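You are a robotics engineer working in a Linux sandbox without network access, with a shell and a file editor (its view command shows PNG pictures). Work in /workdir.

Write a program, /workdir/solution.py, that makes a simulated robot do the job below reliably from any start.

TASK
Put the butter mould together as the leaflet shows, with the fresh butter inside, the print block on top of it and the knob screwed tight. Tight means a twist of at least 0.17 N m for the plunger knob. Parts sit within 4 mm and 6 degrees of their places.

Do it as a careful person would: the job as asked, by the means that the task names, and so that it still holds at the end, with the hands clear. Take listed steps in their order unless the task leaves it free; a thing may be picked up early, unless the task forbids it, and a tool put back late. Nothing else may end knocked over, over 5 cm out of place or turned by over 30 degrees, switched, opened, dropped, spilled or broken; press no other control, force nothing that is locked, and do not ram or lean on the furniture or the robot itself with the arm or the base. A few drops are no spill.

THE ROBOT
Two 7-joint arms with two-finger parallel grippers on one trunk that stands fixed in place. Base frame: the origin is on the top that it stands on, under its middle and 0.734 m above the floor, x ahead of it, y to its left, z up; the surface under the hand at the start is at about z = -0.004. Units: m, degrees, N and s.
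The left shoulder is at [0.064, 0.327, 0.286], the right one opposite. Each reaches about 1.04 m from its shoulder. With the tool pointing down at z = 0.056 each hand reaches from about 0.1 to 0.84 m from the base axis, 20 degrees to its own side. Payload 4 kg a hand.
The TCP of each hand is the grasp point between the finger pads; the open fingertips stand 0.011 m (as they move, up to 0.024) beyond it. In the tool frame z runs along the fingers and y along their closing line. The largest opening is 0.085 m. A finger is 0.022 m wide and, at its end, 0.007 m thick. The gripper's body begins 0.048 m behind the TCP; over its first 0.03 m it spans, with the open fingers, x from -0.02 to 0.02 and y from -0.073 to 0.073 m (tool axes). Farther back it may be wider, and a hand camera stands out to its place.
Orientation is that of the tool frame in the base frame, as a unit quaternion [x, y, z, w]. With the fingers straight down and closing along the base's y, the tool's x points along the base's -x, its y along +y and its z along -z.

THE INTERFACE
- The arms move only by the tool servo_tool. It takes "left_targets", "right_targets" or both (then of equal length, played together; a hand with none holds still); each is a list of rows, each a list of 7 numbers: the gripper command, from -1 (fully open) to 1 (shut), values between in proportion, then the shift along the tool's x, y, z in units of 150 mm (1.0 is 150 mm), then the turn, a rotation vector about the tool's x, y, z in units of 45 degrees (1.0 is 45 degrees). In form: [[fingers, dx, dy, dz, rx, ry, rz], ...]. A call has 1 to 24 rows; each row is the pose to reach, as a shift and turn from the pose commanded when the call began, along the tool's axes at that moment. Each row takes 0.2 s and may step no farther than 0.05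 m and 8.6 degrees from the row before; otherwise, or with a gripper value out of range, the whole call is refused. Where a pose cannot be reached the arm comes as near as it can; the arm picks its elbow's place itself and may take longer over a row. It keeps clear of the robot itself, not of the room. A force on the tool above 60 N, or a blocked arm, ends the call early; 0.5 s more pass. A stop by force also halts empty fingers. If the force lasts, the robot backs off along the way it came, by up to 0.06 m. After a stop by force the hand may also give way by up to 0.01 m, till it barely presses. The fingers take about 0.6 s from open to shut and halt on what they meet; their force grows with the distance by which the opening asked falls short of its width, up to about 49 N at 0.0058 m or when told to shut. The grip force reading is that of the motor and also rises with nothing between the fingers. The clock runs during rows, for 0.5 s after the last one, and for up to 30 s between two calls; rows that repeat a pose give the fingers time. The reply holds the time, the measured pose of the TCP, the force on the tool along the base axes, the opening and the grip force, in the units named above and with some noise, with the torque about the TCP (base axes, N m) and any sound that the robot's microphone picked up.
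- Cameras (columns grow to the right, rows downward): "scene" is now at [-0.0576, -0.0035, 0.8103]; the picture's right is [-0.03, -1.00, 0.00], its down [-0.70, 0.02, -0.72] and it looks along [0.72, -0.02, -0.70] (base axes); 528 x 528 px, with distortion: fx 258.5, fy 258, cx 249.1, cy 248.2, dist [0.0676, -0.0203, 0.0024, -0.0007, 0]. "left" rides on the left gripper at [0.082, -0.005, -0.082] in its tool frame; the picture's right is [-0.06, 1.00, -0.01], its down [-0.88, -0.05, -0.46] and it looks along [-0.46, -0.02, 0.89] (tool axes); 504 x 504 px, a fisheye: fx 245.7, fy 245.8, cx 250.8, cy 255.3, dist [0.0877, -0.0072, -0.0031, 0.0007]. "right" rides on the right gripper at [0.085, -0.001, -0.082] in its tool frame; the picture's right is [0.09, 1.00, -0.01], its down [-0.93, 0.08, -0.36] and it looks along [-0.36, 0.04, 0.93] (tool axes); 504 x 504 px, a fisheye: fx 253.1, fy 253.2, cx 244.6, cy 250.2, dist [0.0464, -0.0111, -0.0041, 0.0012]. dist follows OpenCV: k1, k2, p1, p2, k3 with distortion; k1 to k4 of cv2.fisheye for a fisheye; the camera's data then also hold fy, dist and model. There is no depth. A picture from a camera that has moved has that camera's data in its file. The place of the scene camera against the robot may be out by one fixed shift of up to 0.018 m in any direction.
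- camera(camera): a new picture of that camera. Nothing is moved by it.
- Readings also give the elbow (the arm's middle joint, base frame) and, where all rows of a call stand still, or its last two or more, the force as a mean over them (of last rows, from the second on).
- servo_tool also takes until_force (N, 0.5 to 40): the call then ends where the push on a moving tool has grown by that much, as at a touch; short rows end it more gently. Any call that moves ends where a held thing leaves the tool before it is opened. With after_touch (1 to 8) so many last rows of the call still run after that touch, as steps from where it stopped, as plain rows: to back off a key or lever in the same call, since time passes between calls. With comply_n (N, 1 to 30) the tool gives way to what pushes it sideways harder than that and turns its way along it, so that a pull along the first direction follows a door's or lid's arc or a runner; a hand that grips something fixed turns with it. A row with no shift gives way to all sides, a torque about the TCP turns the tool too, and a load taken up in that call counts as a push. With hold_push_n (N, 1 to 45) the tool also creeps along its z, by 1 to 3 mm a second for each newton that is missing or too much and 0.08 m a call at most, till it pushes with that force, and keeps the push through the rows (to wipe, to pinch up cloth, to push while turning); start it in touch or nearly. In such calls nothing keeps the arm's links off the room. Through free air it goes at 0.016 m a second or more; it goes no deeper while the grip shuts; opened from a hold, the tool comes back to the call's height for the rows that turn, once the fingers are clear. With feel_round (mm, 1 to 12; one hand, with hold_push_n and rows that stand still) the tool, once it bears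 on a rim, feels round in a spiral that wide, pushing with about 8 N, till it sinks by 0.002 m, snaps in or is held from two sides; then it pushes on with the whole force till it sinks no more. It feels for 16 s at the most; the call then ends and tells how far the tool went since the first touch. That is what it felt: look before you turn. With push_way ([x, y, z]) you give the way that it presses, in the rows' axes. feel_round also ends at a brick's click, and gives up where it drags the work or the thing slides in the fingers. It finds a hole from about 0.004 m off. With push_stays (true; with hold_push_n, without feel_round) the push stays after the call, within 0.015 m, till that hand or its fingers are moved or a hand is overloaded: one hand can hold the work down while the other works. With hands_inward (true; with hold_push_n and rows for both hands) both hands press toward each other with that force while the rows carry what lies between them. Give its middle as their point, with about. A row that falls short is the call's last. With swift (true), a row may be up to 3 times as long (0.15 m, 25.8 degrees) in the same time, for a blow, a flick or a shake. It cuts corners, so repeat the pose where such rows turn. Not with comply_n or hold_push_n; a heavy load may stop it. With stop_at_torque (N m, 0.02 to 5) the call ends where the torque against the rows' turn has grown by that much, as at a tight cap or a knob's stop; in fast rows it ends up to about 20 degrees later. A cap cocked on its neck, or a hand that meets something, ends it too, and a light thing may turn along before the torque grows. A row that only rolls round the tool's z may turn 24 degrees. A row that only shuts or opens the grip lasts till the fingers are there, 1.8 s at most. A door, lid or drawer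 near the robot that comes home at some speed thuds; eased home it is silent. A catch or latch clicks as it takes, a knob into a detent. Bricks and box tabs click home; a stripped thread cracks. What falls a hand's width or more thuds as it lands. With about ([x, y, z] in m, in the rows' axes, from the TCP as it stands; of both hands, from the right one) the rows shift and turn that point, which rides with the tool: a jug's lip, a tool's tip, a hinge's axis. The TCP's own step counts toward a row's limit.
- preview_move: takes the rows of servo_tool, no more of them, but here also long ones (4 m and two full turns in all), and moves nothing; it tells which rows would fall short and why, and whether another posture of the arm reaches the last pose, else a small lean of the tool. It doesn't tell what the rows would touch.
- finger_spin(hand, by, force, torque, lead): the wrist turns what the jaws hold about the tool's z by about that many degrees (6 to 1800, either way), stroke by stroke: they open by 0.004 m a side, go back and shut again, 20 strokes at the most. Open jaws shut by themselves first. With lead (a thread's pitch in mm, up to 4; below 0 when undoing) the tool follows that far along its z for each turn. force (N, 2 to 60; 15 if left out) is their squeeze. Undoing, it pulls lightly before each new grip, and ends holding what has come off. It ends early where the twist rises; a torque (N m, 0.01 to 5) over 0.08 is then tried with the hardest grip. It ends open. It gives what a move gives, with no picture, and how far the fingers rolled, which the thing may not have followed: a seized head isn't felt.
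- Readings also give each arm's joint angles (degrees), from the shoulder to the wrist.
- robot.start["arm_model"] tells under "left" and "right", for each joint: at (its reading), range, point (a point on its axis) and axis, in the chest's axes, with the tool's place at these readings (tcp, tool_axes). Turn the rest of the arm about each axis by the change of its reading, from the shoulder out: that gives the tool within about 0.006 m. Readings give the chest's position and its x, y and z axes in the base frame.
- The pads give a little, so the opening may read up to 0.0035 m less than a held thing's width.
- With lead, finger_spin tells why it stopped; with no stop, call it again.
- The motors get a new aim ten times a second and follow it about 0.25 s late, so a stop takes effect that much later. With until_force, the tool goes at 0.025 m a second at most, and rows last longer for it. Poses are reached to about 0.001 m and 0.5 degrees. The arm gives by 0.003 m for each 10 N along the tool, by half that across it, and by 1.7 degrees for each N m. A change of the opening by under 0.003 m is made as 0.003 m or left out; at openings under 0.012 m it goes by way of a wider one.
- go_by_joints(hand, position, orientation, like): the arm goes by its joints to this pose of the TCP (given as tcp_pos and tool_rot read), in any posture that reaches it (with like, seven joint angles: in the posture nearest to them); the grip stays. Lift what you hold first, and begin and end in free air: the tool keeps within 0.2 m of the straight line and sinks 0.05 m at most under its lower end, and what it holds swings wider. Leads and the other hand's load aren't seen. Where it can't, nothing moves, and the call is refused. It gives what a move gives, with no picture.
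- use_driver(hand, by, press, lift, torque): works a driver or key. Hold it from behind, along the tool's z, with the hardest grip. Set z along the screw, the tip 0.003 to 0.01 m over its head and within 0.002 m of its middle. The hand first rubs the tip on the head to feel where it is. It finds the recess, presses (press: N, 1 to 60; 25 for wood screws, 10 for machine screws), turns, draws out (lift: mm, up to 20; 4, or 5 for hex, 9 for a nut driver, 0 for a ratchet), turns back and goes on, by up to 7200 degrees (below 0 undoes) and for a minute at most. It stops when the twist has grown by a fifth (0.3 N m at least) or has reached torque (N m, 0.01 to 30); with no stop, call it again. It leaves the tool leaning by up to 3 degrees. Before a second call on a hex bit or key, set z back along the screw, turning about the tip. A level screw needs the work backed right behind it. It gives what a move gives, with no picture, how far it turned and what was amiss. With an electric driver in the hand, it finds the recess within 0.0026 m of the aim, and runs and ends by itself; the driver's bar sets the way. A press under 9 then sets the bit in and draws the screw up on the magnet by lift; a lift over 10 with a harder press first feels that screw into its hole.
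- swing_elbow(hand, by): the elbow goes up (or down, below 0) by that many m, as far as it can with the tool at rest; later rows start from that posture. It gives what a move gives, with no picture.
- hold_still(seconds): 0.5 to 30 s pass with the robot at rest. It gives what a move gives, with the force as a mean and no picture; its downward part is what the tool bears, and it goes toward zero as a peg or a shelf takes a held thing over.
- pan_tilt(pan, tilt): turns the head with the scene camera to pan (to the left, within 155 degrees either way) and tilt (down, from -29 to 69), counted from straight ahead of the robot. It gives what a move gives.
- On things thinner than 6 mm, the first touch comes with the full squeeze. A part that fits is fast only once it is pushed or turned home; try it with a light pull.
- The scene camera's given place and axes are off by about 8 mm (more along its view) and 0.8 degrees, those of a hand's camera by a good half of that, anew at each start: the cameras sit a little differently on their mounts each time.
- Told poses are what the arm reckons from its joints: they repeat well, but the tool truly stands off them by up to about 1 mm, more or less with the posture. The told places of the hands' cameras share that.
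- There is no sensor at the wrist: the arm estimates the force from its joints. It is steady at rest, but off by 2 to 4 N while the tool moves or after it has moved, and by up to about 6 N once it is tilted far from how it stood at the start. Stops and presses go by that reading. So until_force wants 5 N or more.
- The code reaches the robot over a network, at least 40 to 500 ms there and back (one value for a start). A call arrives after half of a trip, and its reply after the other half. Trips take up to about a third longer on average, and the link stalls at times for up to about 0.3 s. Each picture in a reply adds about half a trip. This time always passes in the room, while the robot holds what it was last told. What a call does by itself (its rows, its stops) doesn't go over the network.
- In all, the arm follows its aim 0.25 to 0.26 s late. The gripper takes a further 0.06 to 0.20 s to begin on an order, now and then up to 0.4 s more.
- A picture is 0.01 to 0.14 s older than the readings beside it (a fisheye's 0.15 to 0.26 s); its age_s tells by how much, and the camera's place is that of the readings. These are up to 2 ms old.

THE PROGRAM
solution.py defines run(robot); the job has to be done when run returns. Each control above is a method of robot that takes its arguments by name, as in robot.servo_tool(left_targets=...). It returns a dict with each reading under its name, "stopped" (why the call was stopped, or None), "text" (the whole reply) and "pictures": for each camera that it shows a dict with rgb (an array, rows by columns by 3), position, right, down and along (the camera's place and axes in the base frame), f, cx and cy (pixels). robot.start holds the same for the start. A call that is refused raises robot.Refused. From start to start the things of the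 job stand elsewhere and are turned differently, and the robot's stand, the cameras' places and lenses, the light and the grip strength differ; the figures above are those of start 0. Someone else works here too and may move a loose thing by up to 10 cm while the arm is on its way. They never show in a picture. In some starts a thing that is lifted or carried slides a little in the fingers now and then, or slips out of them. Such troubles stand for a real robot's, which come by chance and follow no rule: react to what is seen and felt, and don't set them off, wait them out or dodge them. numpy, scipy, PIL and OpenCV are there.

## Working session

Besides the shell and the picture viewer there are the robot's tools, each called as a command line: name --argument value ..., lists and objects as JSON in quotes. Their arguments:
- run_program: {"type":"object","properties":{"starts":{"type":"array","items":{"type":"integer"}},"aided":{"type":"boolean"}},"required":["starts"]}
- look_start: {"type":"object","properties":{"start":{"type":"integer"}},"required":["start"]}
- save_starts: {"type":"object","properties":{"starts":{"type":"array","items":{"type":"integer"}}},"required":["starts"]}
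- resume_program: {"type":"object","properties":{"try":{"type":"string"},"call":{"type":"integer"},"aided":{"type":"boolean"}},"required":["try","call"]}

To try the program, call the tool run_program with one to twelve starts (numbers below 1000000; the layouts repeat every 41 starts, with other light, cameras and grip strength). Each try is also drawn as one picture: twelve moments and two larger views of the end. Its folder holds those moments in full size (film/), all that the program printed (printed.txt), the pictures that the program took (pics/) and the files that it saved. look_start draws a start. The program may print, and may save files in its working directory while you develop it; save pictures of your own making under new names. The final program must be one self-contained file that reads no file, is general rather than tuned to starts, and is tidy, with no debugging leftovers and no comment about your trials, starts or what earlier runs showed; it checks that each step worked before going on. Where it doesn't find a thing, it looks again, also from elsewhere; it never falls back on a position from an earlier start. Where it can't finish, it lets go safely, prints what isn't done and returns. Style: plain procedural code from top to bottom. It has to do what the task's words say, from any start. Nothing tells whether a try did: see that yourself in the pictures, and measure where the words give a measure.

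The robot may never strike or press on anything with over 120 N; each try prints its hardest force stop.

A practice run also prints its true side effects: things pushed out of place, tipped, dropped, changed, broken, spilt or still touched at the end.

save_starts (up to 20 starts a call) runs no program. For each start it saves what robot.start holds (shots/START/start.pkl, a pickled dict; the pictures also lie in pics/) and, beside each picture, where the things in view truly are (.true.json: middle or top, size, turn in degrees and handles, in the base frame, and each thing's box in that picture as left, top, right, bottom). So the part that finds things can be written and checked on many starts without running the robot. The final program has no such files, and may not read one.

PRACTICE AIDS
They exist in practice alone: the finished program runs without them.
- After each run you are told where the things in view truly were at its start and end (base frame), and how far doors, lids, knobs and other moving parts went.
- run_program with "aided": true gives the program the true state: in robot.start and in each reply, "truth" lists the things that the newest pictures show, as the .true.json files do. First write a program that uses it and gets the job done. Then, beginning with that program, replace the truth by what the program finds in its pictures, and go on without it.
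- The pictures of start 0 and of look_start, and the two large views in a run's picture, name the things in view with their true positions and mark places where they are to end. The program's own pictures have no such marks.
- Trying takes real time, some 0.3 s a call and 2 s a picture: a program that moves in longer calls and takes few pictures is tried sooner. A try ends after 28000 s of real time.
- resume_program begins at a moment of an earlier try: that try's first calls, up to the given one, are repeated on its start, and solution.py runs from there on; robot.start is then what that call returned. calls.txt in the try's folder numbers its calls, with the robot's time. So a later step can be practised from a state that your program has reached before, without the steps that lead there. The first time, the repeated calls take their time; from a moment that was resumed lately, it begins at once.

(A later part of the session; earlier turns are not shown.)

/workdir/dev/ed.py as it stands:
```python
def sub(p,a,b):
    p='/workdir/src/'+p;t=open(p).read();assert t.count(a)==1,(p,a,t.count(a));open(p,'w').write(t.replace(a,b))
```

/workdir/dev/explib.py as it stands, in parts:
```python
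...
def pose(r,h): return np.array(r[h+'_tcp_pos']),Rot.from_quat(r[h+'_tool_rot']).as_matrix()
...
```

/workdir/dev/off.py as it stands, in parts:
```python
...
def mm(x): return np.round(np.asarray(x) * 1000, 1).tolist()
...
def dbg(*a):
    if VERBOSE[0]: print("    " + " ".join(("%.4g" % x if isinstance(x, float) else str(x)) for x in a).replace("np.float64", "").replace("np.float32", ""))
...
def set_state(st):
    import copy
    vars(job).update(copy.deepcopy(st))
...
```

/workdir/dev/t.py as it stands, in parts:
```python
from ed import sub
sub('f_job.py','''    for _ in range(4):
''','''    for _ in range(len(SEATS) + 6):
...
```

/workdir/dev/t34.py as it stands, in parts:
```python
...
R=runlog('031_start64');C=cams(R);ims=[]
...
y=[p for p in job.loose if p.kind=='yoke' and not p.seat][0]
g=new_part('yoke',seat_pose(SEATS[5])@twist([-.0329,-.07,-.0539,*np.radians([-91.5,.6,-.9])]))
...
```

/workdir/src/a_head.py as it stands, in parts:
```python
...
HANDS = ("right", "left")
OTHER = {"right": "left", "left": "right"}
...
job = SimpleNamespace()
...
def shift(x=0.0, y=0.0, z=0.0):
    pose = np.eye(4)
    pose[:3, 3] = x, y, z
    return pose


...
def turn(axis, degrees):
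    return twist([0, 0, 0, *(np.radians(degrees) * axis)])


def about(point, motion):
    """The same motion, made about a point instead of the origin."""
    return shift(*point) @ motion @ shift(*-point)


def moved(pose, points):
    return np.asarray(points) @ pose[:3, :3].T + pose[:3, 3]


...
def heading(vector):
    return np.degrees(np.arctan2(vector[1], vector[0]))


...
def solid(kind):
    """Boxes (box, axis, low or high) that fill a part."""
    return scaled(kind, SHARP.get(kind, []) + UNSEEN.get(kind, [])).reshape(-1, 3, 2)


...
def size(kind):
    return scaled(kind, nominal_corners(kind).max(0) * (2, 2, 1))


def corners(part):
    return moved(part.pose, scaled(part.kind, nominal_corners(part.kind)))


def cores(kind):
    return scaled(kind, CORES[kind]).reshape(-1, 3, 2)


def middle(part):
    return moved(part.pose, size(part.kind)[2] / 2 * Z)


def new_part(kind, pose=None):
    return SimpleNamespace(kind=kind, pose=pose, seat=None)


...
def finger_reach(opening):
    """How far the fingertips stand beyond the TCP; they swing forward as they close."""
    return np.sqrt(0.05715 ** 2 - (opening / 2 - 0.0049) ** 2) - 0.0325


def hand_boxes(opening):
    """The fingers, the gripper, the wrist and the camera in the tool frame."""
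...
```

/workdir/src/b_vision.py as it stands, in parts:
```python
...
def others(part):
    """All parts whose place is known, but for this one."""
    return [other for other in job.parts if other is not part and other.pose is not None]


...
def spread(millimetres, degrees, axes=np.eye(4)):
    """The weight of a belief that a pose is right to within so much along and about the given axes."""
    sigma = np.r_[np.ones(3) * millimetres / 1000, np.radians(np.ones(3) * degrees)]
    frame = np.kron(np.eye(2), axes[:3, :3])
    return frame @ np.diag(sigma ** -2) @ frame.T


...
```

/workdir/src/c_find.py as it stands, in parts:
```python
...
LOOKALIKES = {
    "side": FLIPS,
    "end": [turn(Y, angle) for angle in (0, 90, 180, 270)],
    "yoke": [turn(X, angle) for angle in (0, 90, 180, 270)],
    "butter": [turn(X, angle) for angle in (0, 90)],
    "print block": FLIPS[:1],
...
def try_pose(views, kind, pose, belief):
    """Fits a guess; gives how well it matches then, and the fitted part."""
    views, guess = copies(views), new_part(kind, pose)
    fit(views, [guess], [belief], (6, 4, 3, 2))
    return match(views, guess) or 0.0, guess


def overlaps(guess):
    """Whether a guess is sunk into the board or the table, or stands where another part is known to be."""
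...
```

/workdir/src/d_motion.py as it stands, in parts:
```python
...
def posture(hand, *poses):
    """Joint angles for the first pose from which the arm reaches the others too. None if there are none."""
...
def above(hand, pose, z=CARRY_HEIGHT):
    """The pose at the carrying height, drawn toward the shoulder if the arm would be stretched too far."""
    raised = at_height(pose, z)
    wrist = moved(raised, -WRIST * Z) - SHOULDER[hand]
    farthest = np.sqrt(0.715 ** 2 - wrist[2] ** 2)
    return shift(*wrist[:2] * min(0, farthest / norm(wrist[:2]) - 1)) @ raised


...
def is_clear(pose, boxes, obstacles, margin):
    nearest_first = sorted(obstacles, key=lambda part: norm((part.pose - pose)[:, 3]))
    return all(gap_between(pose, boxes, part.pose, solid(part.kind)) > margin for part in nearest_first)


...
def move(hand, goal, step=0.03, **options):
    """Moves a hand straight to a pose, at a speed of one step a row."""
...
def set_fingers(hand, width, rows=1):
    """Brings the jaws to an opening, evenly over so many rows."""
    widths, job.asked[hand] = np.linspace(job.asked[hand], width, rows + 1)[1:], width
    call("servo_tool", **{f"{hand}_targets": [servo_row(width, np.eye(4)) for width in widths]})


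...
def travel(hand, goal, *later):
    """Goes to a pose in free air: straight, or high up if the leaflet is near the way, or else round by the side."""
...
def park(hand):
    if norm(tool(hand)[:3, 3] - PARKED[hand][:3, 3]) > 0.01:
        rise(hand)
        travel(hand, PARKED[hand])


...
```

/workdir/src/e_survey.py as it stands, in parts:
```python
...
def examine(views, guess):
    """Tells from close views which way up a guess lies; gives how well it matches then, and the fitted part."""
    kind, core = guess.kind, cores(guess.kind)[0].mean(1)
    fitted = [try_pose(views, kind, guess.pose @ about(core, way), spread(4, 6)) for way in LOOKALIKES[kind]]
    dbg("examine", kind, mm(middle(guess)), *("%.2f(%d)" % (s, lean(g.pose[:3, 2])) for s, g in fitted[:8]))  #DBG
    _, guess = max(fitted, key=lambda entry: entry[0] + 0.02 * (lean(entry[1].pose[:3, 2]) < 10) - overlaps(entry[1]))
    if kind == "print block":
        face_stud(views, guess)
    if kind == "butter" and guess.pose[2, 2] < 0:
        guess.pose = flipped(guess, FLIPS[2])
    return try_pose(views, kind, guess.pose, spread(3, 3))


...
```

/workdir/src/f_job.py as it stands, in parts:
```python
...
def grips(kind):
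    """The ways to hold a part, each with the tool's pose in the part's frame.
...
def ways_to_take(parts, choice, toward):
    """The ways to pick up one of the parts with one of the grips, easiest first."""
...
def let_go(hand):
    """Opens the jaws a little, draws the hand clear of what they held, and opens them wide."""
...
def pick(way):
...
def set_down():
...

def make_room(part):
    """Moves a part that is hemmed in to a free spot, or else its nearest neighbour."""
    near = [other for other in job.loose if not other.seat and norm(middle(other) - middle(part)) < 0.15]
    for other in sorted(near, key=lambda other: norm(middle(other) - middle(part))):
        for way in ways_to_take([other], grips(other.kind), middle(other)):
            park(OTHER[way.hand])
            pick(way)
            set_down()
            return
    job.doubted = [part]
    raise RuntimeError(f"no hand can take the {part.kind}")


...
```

View /workdir/view/m.png

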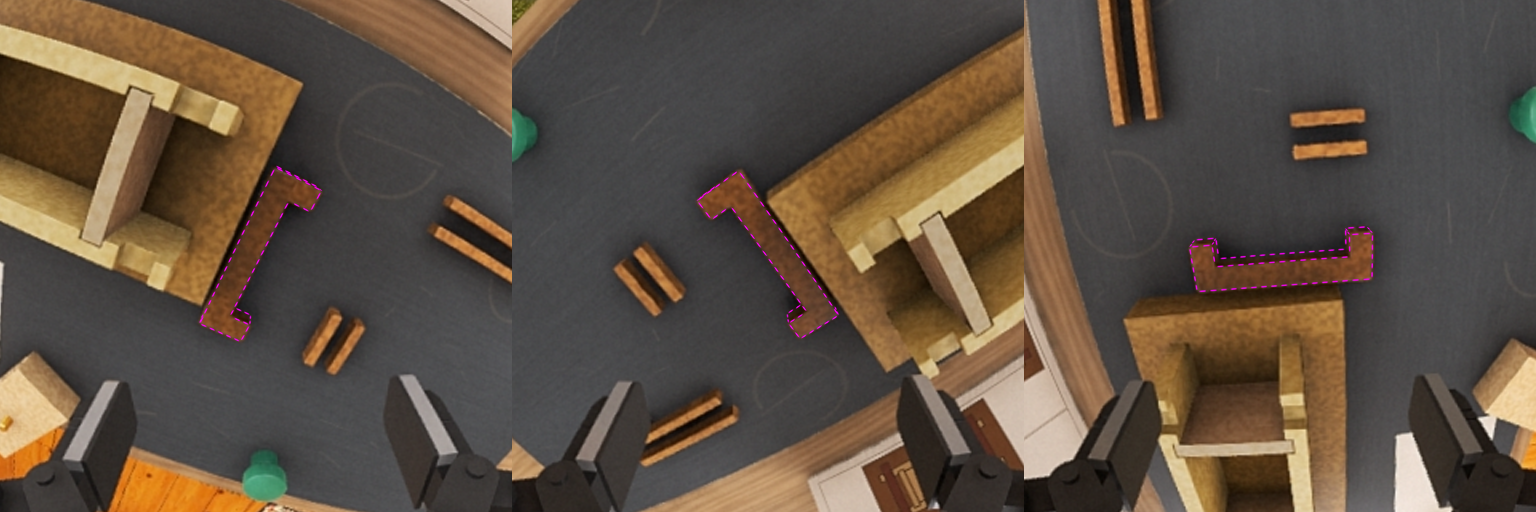

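```bash
cd /workdir/dev && python3 - <<'EOF'
from ed import sub
sub('f_job.py','''def make_room(part):
    """Moves a part that is hemmed in to a free spot, or else its nearest neighbour."""
    near = [other for other in job.loose if not other.seat and norm(middle(other) - middle(part)) < 0.15]
    for other in sorted(near, key=lambda other: norm(middle(other) - middle(part))):
        for way in ways_to_take([other], grips(other.kind), middle(other)):
            park(OTHER[way.hand])
            pick(way)
            set_down()
            return
    job.doubted = [part]
    raise RuntimeError(f"no hand can take the {part.kind}")
''','''def plan_push(part):
    """A hand, and the first and last pose of its shut fingers, to slide a part to where it can be taken. Or None."""
    lying, heights = part.pose, corners(part)[:, 2]
    yaws = [heading(axis) + turned for turned in (0, 180, 15, -15, 165, 195) for axis in lying.T[:3] if abs(axis[2]) < 0.7]
    gap = 0.012 + 0.4 * np.ptp(heights)
    for distance, yaw in product((0.04, 0.08, 0.12), yaws):
        frame = shift(*middle(part)[:2], heights.min() + 0.005) @ turn(Z, yaw)
        steps = [shift(*along * frame[:3, 0]) for along in np.arange(0, distance + gap, 0.01)]
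        goal = shift(*distance * frame[:3, 0]) @ lying
        if ((np.abs((inv(job.board.pose) @ goal)[:2, 3]) > size("board")[:2] / 2 - 0.02).any()
                or not all(is_clear(shift(z=0.003) @ step @ lying, solid(part.kind), others(part), -0.002) for step in steps)):
            continue
        rear = moved(inv(frame), corners(part))[:, 0].min()
        firsts = [frame @ shift(rear - gap, aside, finger_reach(0)) @ turn(Z, spin) @ turn(Y, 180)
                  for aside, spin in product((0, 0.008, -0.008), (90, -90))]
        for first, hand in product(firsts, HANDS[::1 if lying[1, 3] < 0 else -1]):
            if (posture(hand, above(hand, first), first, steps[-1] @ first) is not None
                    and all(is_clear(step @ first, hand_boxes(0), others(part), 0.002) for step in steps)):
                part.pose = goal
                can_take = any(ways_to_take([part], grips(part.kind), middle(part)))
                part.pose = lying
                if can_take:
                    return hand, first, steps[-1] @ first
                break
    return None


def push(hand, first, last):
    park(OTHER[hand])
    travel(hand, above(hand, first), first, last)
    set_fingers(hand, 0)
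    move(hand, shift(z=0.04) @ first)
    if move(hand, first, 0.004, until_force=8):
        move(hand, last, 0.004, until_force=8)
    let_go(hand)


def make_room(part):
    """Carries or slides a part that is hemmed in to a free spot, or else its nearest neighbour."""
    job.setbacks += 1
    near = [other for other in job.loose if not other.seat and norm(middle(other) - middle(part)) < 0.15]
    for other in sorted(near, key=lambda other: norm(middle(other) - middle(part))):
        job.doubted = [other]
        for way in ways_to_take([other], grips(other.kind), middle(other)):
            park(OTHER[way.hand])
            pick(way)
            set_down()
            return
        plan = plan_push(other)
        if plan:
            dbg("push", other.kind, plan[0], mm(plan[1][:3, 3]), mm(plan[2][:3, 3]))  #DBG
            push(*plan)
            return
    job.doubted = [part]
    raise RuntimeError(f"no hand can take the {part.kind}")
''')
sub('e_survey.py','''    return try_pose(views, kind, guess.pose, spread(3, 3))
''','''    score, guess = try_pose(views, kind, guess.pose, spread(3, 3))
    return score - 0.5 * overlaps(guess), guess
''')
EOF
cat >> t34.py <<'EOF'
t=time.time();p=plan_push(y);print(p[0],mm(moved(inv(job.base.pose),p[1][:3,3])),mm(moved(inv(job.base.pose),p[2][:3,3])),time.time()-t)
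set_state(R['end']);y=[p for p in job.loose if p.kind=='yoke' and not p.seat][0];g=new_part('yoke',y.pose);y.pose=None
print([overlaps(new_part('yoke',g.pose@about(cores('yoke')[0].mean(1),w))) for w in LOOKALIKES['yoke']])
EOF
python3 t34.py | tail -2; cat t6.py
```

```text
left [131.8, 38.0, 28.6] [130.8, -12.0, 28.6] 2.7132389545440674
[True, True, True, True]
"planner on all layouts"
from off import *
VERBOSE[0]=False
for s in [int(a) for a in sys.argv[1:]] or range(40):
    true_job(s);o='%2d '%s;t0=time.time();job.held=None;job.failed_grips=[]
    for seat in SEATS:
        kind=seat[0];parts=[p for p in job.loose if p.kind==kind and not p.seat]
        for way in ways_to_take(parts,[g for g in grips(kind) if g.can_place],seat_pose(seat)[:3,3]):
            home=pose_at_seat(way.hand,way.part,way.grip.pose,way.grip.width,seat)
            if home is not None:
                g=way.grip;x=moved(g.pose,(finger_reach(g.width)-.008)*Z)[0]
                o+=' %s:%s'%(kind[:2],way.hand[0])+('t%d'%round(lean(-g.pose[:3,2])) if lean(-g.pose[:3,2])>1 else '')+('a%d'%round(angle_between(g.pose,g.approach)) if angle_between(g.pose,g.approach)>1 else '')+('o%d'%round(x*1000) if abs(x)>.002 else '')+('n' if way.gape-g.width<.01 else '')+('(%.1f)'%g.cost if g.cost else '')
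                a=[round(posture(way.hand,p,above(way.hand,p))[2]) for p in(way.part.pose@g.approach,home)]
                if any(a): o+='r%d,%d'%tuple(a)
                way.part.pose=seat_pose(seat);way.part.seat=seat;break
        else: o+=' %s:FAIL(%d)'%(kind,len(parts))
    print(o,'t%.1f'%(time.time()-t0))
```

```bash
cd /workdir && ls && wc -l src/*.py && cat dev/build.py
```

```text
dev
pics
runs
shots
solution.py
src
start0
view
  235 src/a_head.py
  275 src/b_vision.py
  228 src/c_find.py
  238 src/d_motion.py
  187 src/e_survey.py
  591 src/f_job.py
 1754 total
"""build.py [final] | with EXTRA.py | resume RUN CALL EXTRA.py: concatenates src/*.py into solution.py.
resume embeds the job state of the last camera call <= CALL and runs experiment() from EXTRA.py"""
import sys,glob,pickle,base64
text=''.join(open(f).read() for f in sorted(glob.glob('/workdir/src/*.py')))
if 'final' in sys.argv: text=''.join(l for l in text.splitlines(True) if '#DBG' not in l)
else:
    if 'with' in sys.argv: text+='\n\n'+open(sys.argv[2]).read()
    if 'resume' in sys.argv:
        L=pickle.load(open(f'/workdir/runs/{sys.argv[2]}/log.pkl','rb'))['log'][:int(sys.argv[3])]
        st=[e['state'] for e in L if e.get('state')][-1]
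        text+='\n\n'+open(sys.argv[4]).read()+f'''
def run(robot):
    import pickle,base64
    vars(job).update(pickle.loads(base64.b64decode({base64.b64encode(pickle.dumps(st))!r})))
    job.robot=robot;job.reply=robot.hold_still(seconds=0.5)
    experiment()
'''
    text+=open('/workdir/dev/wrap.py').read()
compile(text,'solution.py','exec');open('/workdir/solution.py','w').write(text);print(len(text.splitlines()),'lines')
```

```bash
cd /workdir && cat src/a_head.py src/b_vision.py
```

```text
"""Puts the butter mould together: sides, ends, yokes, butter, print block, knob.

Every part is found and measured by fitting its edges to the hand cameras' pictures.
Poses are 4 x 4 matrices in the base frame; lengths are in metres, shapes in millimetres.
"""
from contextlib import suppress
from functools import lru_cache
from itertools import islice, product
from types import SimpleNamespace

import cv2
import numpy as np
from numpy.linalg import inv, norm
from scipy.ndimage import uniform_filter
from scipy.spatial.transform import Rotation

HANDS = ("right", "left")
OTHER = {"right": "left", "left": "right"}
X, Y, Z = np.eye(3)

job = SimpleNamespace()


# ---------------------------------------------------------------- poses

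def shift(x=0.0, y=0.0, z=0.0):
    pose = np.eye(4)
    pose[:3, 3] = x, y, z
    return pose


def twist(step):
    """The pose for a shift and a rotation vector."""
    pose = shift(*step[:3])
    pose[:3, :3] = cv2.Rodrigues(np.array(step[3:6], float))[0]
    return pose


def turn(axis, degrees):
    return twist([0, 0, 0, *(np.radians(degrees) * axis)])


def about(point, motion):
    """The same motion, made about a point instead of the origin."""
    return shift(*point) @ motion @ shift(*-point)


def moved(pose, points):
    return np.asarray(points) @ pose[:3, :3].T + pose[:3, 3]


def rotation_vector(pose):
    return Rotation.from_matrix(pose[:3, :3]).as_rotvec()


def angle_between(a, b):
    return np.degrees(norm(rotation_vector(inv(a) @ b)))


def heading(vector):
    return np.degrees(np.arctan2(vector[1], vector[0]))


def lean(vector):
    """Degrees between a unit vector and straight up."""
    return np.degrees(np.arccos(np.clip(vector[2], -1, 1)))


# ---------------------------------------------------------------- shapes
# A part's origin is under its middle as it stands; x is its length and y its thickness.

def mirrored(axis, *boxes):
    twins = [list(box) for box in boxes]
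    for twin in twins:
        twin[2 * axis:2 * axis + 2] = -twin[2 * axis + 1], -twin[2 * axis]
    return [*boxes, *twins]


def lathed(*rings):
    angles = np.linspace(0, 2 * np.pi, 32, endpoint=False)
    return np.array([(r * np.cos(a), r * np.sin(a), z) for r, z in rings for a in angles])


def rounded_block(half, radius):
    ways = np.array([way for way in product((0, 0.5, 1), repeat=3) if max(way) == 1])
    corner = np.subtract(half, radius) + radius * ways / norm(ways, axis=1)[:, None]
    return np.vstack([corner * signs for signs in product((-1, 1), repeat=3)]) + half[2] * Z


SHARP = {
    "board": [[-435, 435, -170, 170, -12, 0]],
    "leaflet": [[-210, 210, 0, 3, 0, 297]],
    "base": [[-110, 110, -65, 65, 0, 18], [-90.8, 90.8, -27, 27, 18, 30],
             *mirrored(1, [-90.8, 90.8, 39, 65, 18, 30]), *mirrored(0, [90.8, 110, -65, 65, 18, 30])],
    "side": [[-49.8, 49.8, -5.5, 5.5, 1.8, 66], [-88, 88, -3.5, 3.5, 0, 1.8],
             *mirrored(0, [49.8, 60.3, -5.5, 5.5, 1.8, 12], [49.8, 60.3, -5.5, 1.5, 12, 66],
                       [60.3, 67.3, -5.5, 5.5, 1.8, 66], [67.3, 82.7, -5.5, 5.5, 1.8, 58],
                       [82.7, 90, -5.5, 5.5, 1.8, 66])],
    "end": [[-31, 31, -4.5, 4.5, 2.1, 54], [-29, 29, -2.5, 2.5, 0, 2.1]],
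    "yoke": [[-39.4, 39.4, -7, 7, 15, 30], *mirrored(0, [39.4, 52.8, -7, 7, 1.6, 30])],
    "print block": [[-49.4, 49.4, -26.5, 26.5, 2.2, 28]],
}
ROUND = {
    "butter": [rounded_block((48, 25.5, 20), 3.5)],
    "knob": [lathed((17, 20.3), (17, 31.8), (14, 34.7), (6, 36.8)), lathed((11, 0), (11, 24))],
}
UNSEEN = {
    "board": mirrored(0, [218, 318, 87, 113, 0, 12], [186, 211, -23, 13, 0, 12]),
    "leaflet": [[-210, 210, 3, 60, 0, 290]],
    "print block": [[-3.5, 3.5, -3.5, 3.5, 28, 40]],
    "butter": [[-46, 46, -22.4, 22.4, 1.7, 38.2]],
    "knob": [[-11.8, 11.8, -11.8, 11.8, 20.5, 32], [-15.5, 15.5, -6, 6, 20.5, 32],
             [-6, 6, -15.5, 15.5, 20.5, 32], [-7.5, 7.5, -7.5, 7.5, 0.2, 35]],
}
# The blocks of a part that the jaws may take.
CORES = {
    "side": [[-90, 90, -5.5, 5.5, 0, 66]],
    "end": [[-31, 31, -4.5, 4.5, 0, 54]],
    "yoke": [[-52.8, 52.8, -7, 7, 15, 30]],
    "butter": [[-48, 48, -25.5, 25.5, 0, 40]],
    "print block": [[-49.4, 49.4, -26.5, 26.5, 0, 28]],
    "knob": [[-17, 17, -17, 17, 17, 37], [-11, 11, -11, 11, -5, 17]],
}


def scaled(kind, millimetres):
    return np.array(millimetres, float) * (0.001 if kind == "leaflet" else 0.001 * job.scale)


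def solid(kind):
    """Boxes (box, axis, low or high) that fill a part."""
    return scaled(kind, SHARP.get(kind, []) + UNSEEN.get(kind, [])).reshape(-1, 3, 2)


@lru_cache(None)
def nominal_corners(kind):
    if kind in ROUND:
        return np.vstack(ROUND[kind])
    return np.array([corner for box in SHARP[kind] for corner in product(*np.reshape(box, (3, 2)))])


def size(kind):
    return scaled(kind, nominal_corners(kind).max(0) * (2, 2, 1))


def corners(part):
    return moved(part.pose, scaled(part.kind, nominal_corners(part.kind)))


def cores(kind):
    return scaled(kind, CORES[kind]).reshape(-1, 3, 2)


def middle(part):
    return moved(part.pose, size(part.kind)[2] / 2 * Z)


def new_part(kind, pose=None):
    return SimpleNamespace(kind=kind, pose=pose, seat=None)


def gap_to_boxes(points, boxes):
    """Each point's distance from the nearest box; below 0 inside one."""
    beyond = np.maximum(boxes[:, :, 0] - points[:, None], points[:, None] - boxes[:, :, 1])
    return (norm(np.maximum(beyond, 0), axis=2) + np.minimum(beyond.max(2), 0)).min(1)


@lru_cache(None)
def sharp_edges(kind):
    """Short strokes along a part's outer edges, in millimetres.

    A stroke is four points: its two ends, and a point just beside it on each face that meets there.
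    """
    boxes = np.reshape(SHARP[kind], (-1, 3, 2)).astype(float)
    spacing = 24 if kind in ("board", "leaflet") else 6
    strokes = []
    for box, axis in product(boxes, range(3)):
        across = [a for a in range(3) if a != axis]
        count = max(1, round(np.ptp(box[axis]) / spacing))
        marks = np.linspace(*box[axis], 4 * count + 1)[1::2].reshape(-1, 2)
        for place, ends in product(product(*box[across]), marks):
            stroke = np.zeros((4, 3))
            stroke[:, across], stroke[:, axis] = place, (*ends, ends.mean(), ends.mean())
            stroke[[2, 3], across] += 0.02 * np.sign(box[across].mean(1) - place)
            around = np.repeat(stroke[:2], 4, axis=0)
            around[:, across] += list(product((-0.1, 0.1), repeat=2)) * 2
            if (gap_to_boxes(around, boxes) < 0).sum() == 2:
                strokes.append(stroke)
    return np.array(strokes)


def outline(cloud, eye):
    """Strokes along the outline of a convex cloud of points, as seen from eye."""
    rays = cloud - eye
    ahead = rays.mean(0) / norm(rays.mean(0))
    flat = rays @ np.linalg.svd(ahead[None])[2][1:].T / (rays @ ahead)[:, None]
    rim = cloud[cv2.convexHull((1000 * flat).astype(np.float32), returnPoints=False)[:, 0]]
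    rim = np.vstack([rim, rim[:1]])
    way = np.r_[0, np.cumsum(norm(np.diff(rim, axis=0), axis=1))]
    marks = np.arange(0.001, way[-1] - 0.001, 0.004)[:, None] + (-0.001, 0.001)
    ends = np.stack([np.interp(marks, way, rim[:, axis]) for axis in range(3)], -1)
    beside = 0.999 * ends.mean(1, keepdims=True) + 0.001 * cloud.mean(0)
    return np.hstack([ends, beside, beside])


def finger_reach(opening):
    """How far the fingertips stand beyond the TCP; they swing forward as they close."""
    return np.sqrt(0.05715 ** 2 - (opening / 2 - 0.0049) ** 2) - 0.0325


def hand_boxes(opening):
    """The fingers, the gripper, the wrist and the camera in the tool frame."""
    tip, half = finger_reach(opening), opening / 2
    fingers = mirrored(1, [-0.011, 0.011, half, half + 0.0075, tip - 0.02, tip],
                       [-0.011, 0.011, half, half + 0.014, tip - 0.038, tip - 0.02],
                       [-0.019, 0.019, half, half + 0.032, tip - 0.062, tip - 0.038])
    wide = 0.06 + 0.3 * half
    return np.reshape(fingers + [[-0.02, 0.02, -wide, wide, -0.1, tip - 0.06],
                                 [-0.045, 0.045, -0.045, 0.045, -0.33, -0.075],
                                 [0.04, 0.11, -0.025, 0.025, -0.14, -0.092]], (-1, 3, 2))


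def hidden(points, eye, pose, boxes):
    """Which points the boxes, placed at pose, hide from eye."""
    back = inv(pose)
    starts = moved(back, points)
    rays = moved(back, eye) - starts + 1e-12
    enter, leave = np.zeros((len(boxes), len(points))), np.ones((len(boxes), len(points)))
    for axis in range(3):
        low = (boxes[:, axis, :1] + 5e-5 - starts[:, axis]) / rays[:, axis]
        high = (boxes[:, axis, 1:] - 5e-5 - starts[:, axis]) / rays[:, axis]
        enter, leave = np.maximum(enter, np.minimum(low, high)), np.minimum(leave, np.maximum(low, high))
    return ((enter < leave) & (leave < 1)).any(0)


# ---------------------------------------------------------------- pictures

# Ranges of brightness, redness and yellowness against the black board, as logarithms.
PALE_WOOD = (-0.2, 1.5), (0.0, 0.32), (0.16, 0.6)
TINTS = {
    "board": ((-0.6, 0.2), (-0.25, 0.12), (-0.3, 0.12)),
    "leaflet": ((0.3, 2.0), (-0.2, 0.2), (-0.2, 0.2)),
    "base": ((-1.0, 1.0), (0.15, 0.55), (0.2, 0.9)),
    "side": PALE_WOOD, "end": PALE_WOOD, "print block": PALE_WOOD,
    "yoke": ((-1.2, 0.6), (0.28, 0.9), (0.1, 0.85)),
    "butter": ((0.1, 1.5), (-0.05, 0.18), (0.19, 1.4)),
    "shaded butter": ((-0.1, 1.5), (-0.05, 0.3), (0.36, 1.4)),
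    "knob": ((-0.5, 1.3), (-1.3, -0.16), (0.05, 0.6)),
    "stud": ((-1.0, 1.0), (0.15, 0.6), (0.58, 3.0)),
}


def make_view(name, picture, hands):
    """A picture with its lens, its told pose and the hands (pose, opening) that may be in the way."""
    told = shift(*picture["position"])
    axes = np.column_stack([picture["right"], picture["down"], picture["along"]])
    told[:3, :3] = Rotation.from_matrix(axes).as_matrix()
    return SimpleNamespace(name=name, lens=picture, told=told, slip=np.eye(4), hands=hands, black=None,
                           image=np.asarray(picture["rgb"], np.float32))


def camera_pose(view):
    return view.told @ job.mount[view.name] @ view.slip


def project(view, points):
    x, y, z = np.moveaxis(moved(inv(camera_pose(view)), points), -1, 0)
    lens, k = view.lens, view.lens["dist"]
    if lens["model"] == "fisheye":
        radius = np.hypot(x, y) + 1e-12
        angle = np.minimum(np.arctan2(radius, z), 1.6)
        a2 = angle * angle
        stretch = angle * (1 + a2 * (k[0] + a2 * (k[1] + a2 * (k[2] + a2 * k[3])))) / radius
        u, v = x * stretch, y * stretch
    else:
        z = np.maximum(z, np.hypot(x, y) / 1.7 + 1e-9)
        x, y = x / z, y / z
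        r2 = x * x + y * y
        stretch = 1 + r2 * (k[0] + r2 * (k[1] + r2 * k[4]))
        u = x * stretch + 2 * k[2] * x * y + k[3] * (r2 + 2 * x * x)
        v = y * stretch + 2 * k[3] * x * y + k[2] * (r2 + 2 * y * y)
    return np.stack([lens["f"] * u + lens["cx"], lens["fy"] * v + lens["cy"]], -1)


def in_picture(view, pixels):
    half = np.array(view.image.shape[1::-1]) / 2
    x, y = np.abs(pixels[..., 0] - half[0]), np.abs(pixels[..., 1] - half[1])
    rim = 1.1 * half[0] if view.lens["model"] == "fisheye" else np.inf
    return (x < half[0] - 6) & (y < half[1] - 6) & (np.hypot(x, y) < rim)


def sample(image, pixels, method=cv2.INTER_LINEAR):
    if not len(pixels):
        return np.zeros(pixels.shape[:-1] + image.shape[2:])
    grid = pixels.reshape(len(pixels), -1, 2).astype(np.float32)
    values = cv2.remap(image, grid, None, method, borderMode=cv2.BORDER_REPLICATE)
    return values.reshape(pixels.shape[:-1] + image.shape[2:])


def in_sight(view, points, parts=()):
    """Which points are in the picture and hidden neither by a hand nor by one of the parts."""
    eye = camera_pose(view)[:3, 3]
    seen = in_picture(view, project(view, points))
    screens = [(pose, hand_boxes(opening) + (-0.002, 0.002)) for pose, opening in view.hands]
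    for pose, boxes in screens + [(part.pose, solid(part.kind)) for part in parts]:
        seen[seen] = ~hidden(points[seen], eye, pose, boxes)
    return seen


def others(part):
    """All parts whose place is known, but for this one."""
    return [other for other in job.parts if other is not part and other.pose is not None]


def level_grid(centre, half, cell):
    """Points (row, column, xyz) on the x-y plane of the pose centre."""
    x, y = np.meshgrid(*(np.arange(-round(h / cell), round(h / cell) + 1) * cell for h in half))
    return moved(centre, np.dstack([x, y, 0 * x]))


def black_level(view):
    """The board's colour in this view; before the board is found, that of the dark grey pixels."""
    if view.black is not None:
        return view.black
    if job.board.pose is not None:
        points = level_grid(job.board.pose, (0.38, 0.14), 0.02).reshape(-1, 3)
        points = points[in_sight(view, points, others(None))]
        if len(points) > 20:
            view.black = np.median(sample(view.image, project(view, points)), axis=0)
            return view.black
    pixels = view.image[::4, ::4].reshape(-1, 3)
    dark = (pixels.max(1) < 120) & (pixels.min(1) > 35) & (np.ptp(pixels, axis=1) < 22)
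    return np.percentile(np.vstack([pixels[dark], (70, 70, 70)]), 60, axis=0)


def likeness(view, kind, colours):
    """From 0 to 1: how well these colours suit that kind of part. An overexposed channel may truly be brighter."""
    red, green, blue = np.moveaxis(np.log((colours + 10) / (black_level(view) + 10)), -1, 0)
    more_red, more_green, _ = np.moveaxis(np.clip((colours - 238) / 50, 0, 0.25), -1, 0)
    measures = (green, 0, 0.2), (red - green, more_red, 0.08), (green - blue, more_green, 0.08)
    result = 1.0
    for (value, more, slack), (low, high) in zip(measures, TINTS[kind]):
        result = result * np.clip(1 + np.minimum(value + more - low, high - value) / slack, 0, 1)
    return result


def shaded(part):
    """Whether this is butter down in the mould, where only its top is lit."""
    return part.kind == "butter" and norm(middle(part) - moved(job.base.pose, 0.05 * Z)) < 0.012


def squash(part):
    """Factors on the length, thickness and height that a part shows: held butter is as narrow as the jaws."""
    if part.kind != "butter" or not job.held or job.held.part is not part:
        return 1 - 0.055 * Y * shaded(part)
    line = np.abs(inv(part.pose) @ tool(job.held.hand))[:3, 1]
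    return 1 - line * (1 - opening(job.held.hand) / job.held.width)


def visible_edges(view, part):
    if part.kind in SHARP:
        strokes = moved(part.pose, scaled(part.kind, sharp_edges(part.kind)))
    else:
        eye = camera_pose(view)[:3, 3]
        clouds = [moved(part.pose, scaled(part.kind, cloud) * squash(part)) for cloud in ROUND[part.kind]]
        strokes = np.vstack([outline(cloud, eye) for cloud in clouds])
    ends = project(view, strokes)
    strokes = strokes[norm(ends[:, 1] - ends[:, 0], axis=1) > 0.7]
    return strokes[in_sight(view, strokes.mean(1), [part] + others(part))]


def find_edges(view, part, strokes, reach):
    """Searches across each stroke for an edge that has the part's colour where its faces are.

    Gives the strokes' normals in the picture, the way to the edges, their contrast and their colour's likeness.
    Ways count in pixels, but from close up in steps of about 0.8 mm.
    """
    pixels = project(view, strokes)
    ray = camera_pose(view)[:3, 3] - strokes.mean((0, 1))
    zoom = max(1, 0.2 / norm(ray))
    along = pixels[:, 1] - pixels[:, 0]
    normal = zoom * along[:, ::-1] * (-1, 1) / norm(along, axis=1)[:, None]
    steps = np.arange(-reach - 1.5, reach + 1.51, 0.5)
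    line = pixels[:, :1] + along[:, None] * np.linspace(-0.2, 1.2, 5)[:, None]
    profile = sample(view.image, line[:, :, None] + normal[:, None, None] * steps[:, None], cv2.INTER_CUBIC).mean(1)
    slope = norm(profile[:, 3:-1] - profile[:, 1:-3], axis=2) / (profile.mean((1, 2))[:, None] + 40)
    before, here, after = slope[:, :-2], slope[:, 1:-1], slope[:, 2:]
    peaks = here * (here >= before) * (here >= after)
    colour = likeness(view, "shaded butter" if shaded(part) else part.kind, np.maximum(profile, 0))
    if lean(ray / norm(ray)) > 45:  # seen from low down, a top may glare as white as paper
        colour = np.maximum(colour, 0.8 * likeness(view, "leaflet", np.maximum(profile, 0)))
    ahead = ((pixels[:, 2:] - project(view, strokes[:, :2].mean(1))[:, None]) * normal[:, None]).sum(2) > 0
    faces = np.where(ahead[..., None], colour[:, None, 6:], colour[:, None, :-6])
    merit = peaks * (faces.min(1) + 0.1) * np.exp(-(steps[3:-3] / reach) ** 2)
    best = np.arange(len(strokes)), merit.argmax(1)
    between = 0.25 * (before - after)[best] / np.minimum((before - 2 * here + after)[best], -1e-9)
    miss = steps[3:-3][best[1]] + np.clip(between, -0.25, 0.25)
    return normal / zoom ** 2, miss, peaks[best], faces.mean(1)[best]


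# ---------------------------------------------------------------- fitting shapes to pictures

def spread(millimetres, degrees, axes=np.eye(4)):
    """The weight of a belief that a pose is right to within so much along and about the given axes."""
    sigma = np.r_[np.ones(3) * millimetres / 1000, np.radians(np.ones(3) * degrees)]
    frame = np.kron(np.eye(2), axes[:3, :3])
    return frame @ np.diag(sigma ** -2) @ frame.T


def edge_equations(view, part, reach):
    """How the edges' misses change with the part's pose, the camera's pose and the scale; the misses; weights."""
    strokes = visible_edges(view, part)
    if len(strokes) < 3:
        return None
    normal, miss, contrast, colour = find_edges(view, part, strokes, reach)
    points, camera = strokes.mean(1), camera_pose(view)
    nudged = project(view, points[:, None] + 1e-5 * np.eye(3)) - project(view, points)[:, None]
    pull = (nudged * normal[:, None]).sum(2) / 1e-5
    by_part = np.hstack([pull, np.cross(points - middle(part), pull)])
    by_camera = -np.hstack([pull @ camera[:3, :3], np.cross(points - camera[:3, 3], pull) @ camera[:3, :3]])
    by_scale = (pull * (points - part.pose[:3, 3])).sum(1)[:, None]
    weight = np.clip(contrast / 0.25 - 0.15, 0, 1) ** 2 * (4 * colour ** 2 + 0.2)
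    return np.hstack([by_part, by_camera, by_camera, by_scale]), miss, weight


def fit(views, parts, beliefs, reaches=(5, 4, 3, 2, 2), calibrate=False):
    """Moves the parts until their edges lie on those in the views.

    Each view may slip a little against its told pose. With calibrate, the cameras' mounts
    and the common scale of the parts are fitted as well.
    """
    loose = 1 if calibrate else 1e-4
    blocks = [*beliefs, *(spread(12, 0.8) if view.name == "scene" else spread(0.6, 0.1) for view in views),
              *(spread(4 * loose, 0.5 * loose) for _ in job.mount)]
    prior = np.zeros((6 * len(blocks) + 1,) * 2)
    slots = np.arange(6 * len(blocks)).reshape(-1, 6)
    for slot, block in zip(slots, blocks):
        prior[np.ix_(slot, slot)] = block
    prior[-1, -1] = (0.04 * loose) ** -2
    view_slots = slots[len(parts):len(parts) + len(views)]
    mount_slots = dict(zip(job.mount, slots[-len(job.mount):]))
    gone = np.zeros(len(prior))
    for view, slot in zip(views, view_slots):
        gone[slot] = *view.slip[:3, 3], *rotation_vector(view.slip)
    for reach in reaches:
        equations = []
        for (view, view_slot), (part, part_slot) in product(zip(views, view_slots), zip(parts, slots)):
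            found = edge_equations(view, part, reach)
            if found:
                equations.append((np.r_[part_slot, view_slot, mount_slots[view.name], len(prior) - 1], *found))
        step = np.zeros(len(prior))
        for softness in (reach / 2, reach / 4, reach / 5):
            matrix, wanted = prior.copy(), -prior @ gone
            for slot, slopes, miss, weight in equations:
                weight = weight / (1 + ((miss - slopes @ step[slot]) / softness) ** 2)
                matrix[np.ix_(slot, slot)] += slopes.T @ (slopes * weight[:, None])
                wanted[slot] += slopes.T @ (miss * weight)
            step = np.linalg.solve(matrix, wanted)
        gone += step
        for part, slot in zip(parts, slots):
            part.pose = about(middle(part), twist(step[slot])) @ part.pose
        for view, slot in zip(views, view_slots):
            view.slip = view.slip @ twist(step[slot])
        if calibrate:
            job.mount = {name: job.mount[name] @ twist(step[slot]) for name, slot in mount_slots.items()}
            job.scale *= 1 + step[-1]


def copies(views):
    """Views to try a guess on, so that a wrong guess leaves the originals as they are."""
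    return [SimpleNamespace(**vars(view)) for view in views]


def match(views, part):
    """The share of a part's visible edges that the views bear out. None if it is out of sight."""
    hits, faint = [], 0.035 if part.kind == "butter" else 0.06
    for view in views:
        strokes = visible_edges(view, part)
        if len(strokes):
            _, miss, contrast, colour = find_edges(view, part, strokes, 2)
            hits.extend(colour * np.clip(contrast / faint - 0.5, 0, 1) * np.exp(-(miss / 0.9) ** 4))
    return np.mean(hits) if len(hits) >= 12 else None


def grain(image):
    """Edge strength (0 to 1) and direction (the doubled angle of the gradient) at each pixel, as two channels."""
    gx, gy = cv2.Sobel(image, -1, 1, 0) / 8, cv2.Sobel(image, -1, 0, 1) / 8
    xx, xy, yy, light = (cv2.transform(term, np.ones((1, 3))) for term in (gx * gx, gx * gy, gy * gy, image))
    level = xx + yy + (0.03 * light + 3) ** 2
    return np.dstack([(xx - yy) / level, 2 * xy / level])


def best_pose(views, part, poses):
    """Of many poses near the part's own, the one whose edges agree best with the views."""
    motions = np.array(poses) @ inv(part.pose)
    scores = np.zeros(len(poses))
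    for view in views:
        strokes = visible_edges(view, part)[:, :2]
        if len(strokes):
            points = np.einsum("pij,sej->psei", motions[:, :3, :3], strokes) + motions[:, None, None, :3, 3]
            ends = project(view, points)
            along, pixels = ends[:, :, 1] - ends[:, :, 0], ends.mean(2)
            angle = 2 * np.arctan2(along[..., 1], along[..., 0])
            blur = 1.5 * max(1, 0.2 / norm(camera_pose(view)[:3, 3] - strokes.mean((0, 1))))
            edges = sample(cv2.GaussianBlur(grain(view.image), (0, 0), blur), pixels) * blur
            agree = -edges[..., 0] * np.cos(angle) - edges[..., 1] * np.sin(angle)
            scores += (agree * in_picture(view, pixels)).sum(1)
    return poses[scores.argmax()]
```

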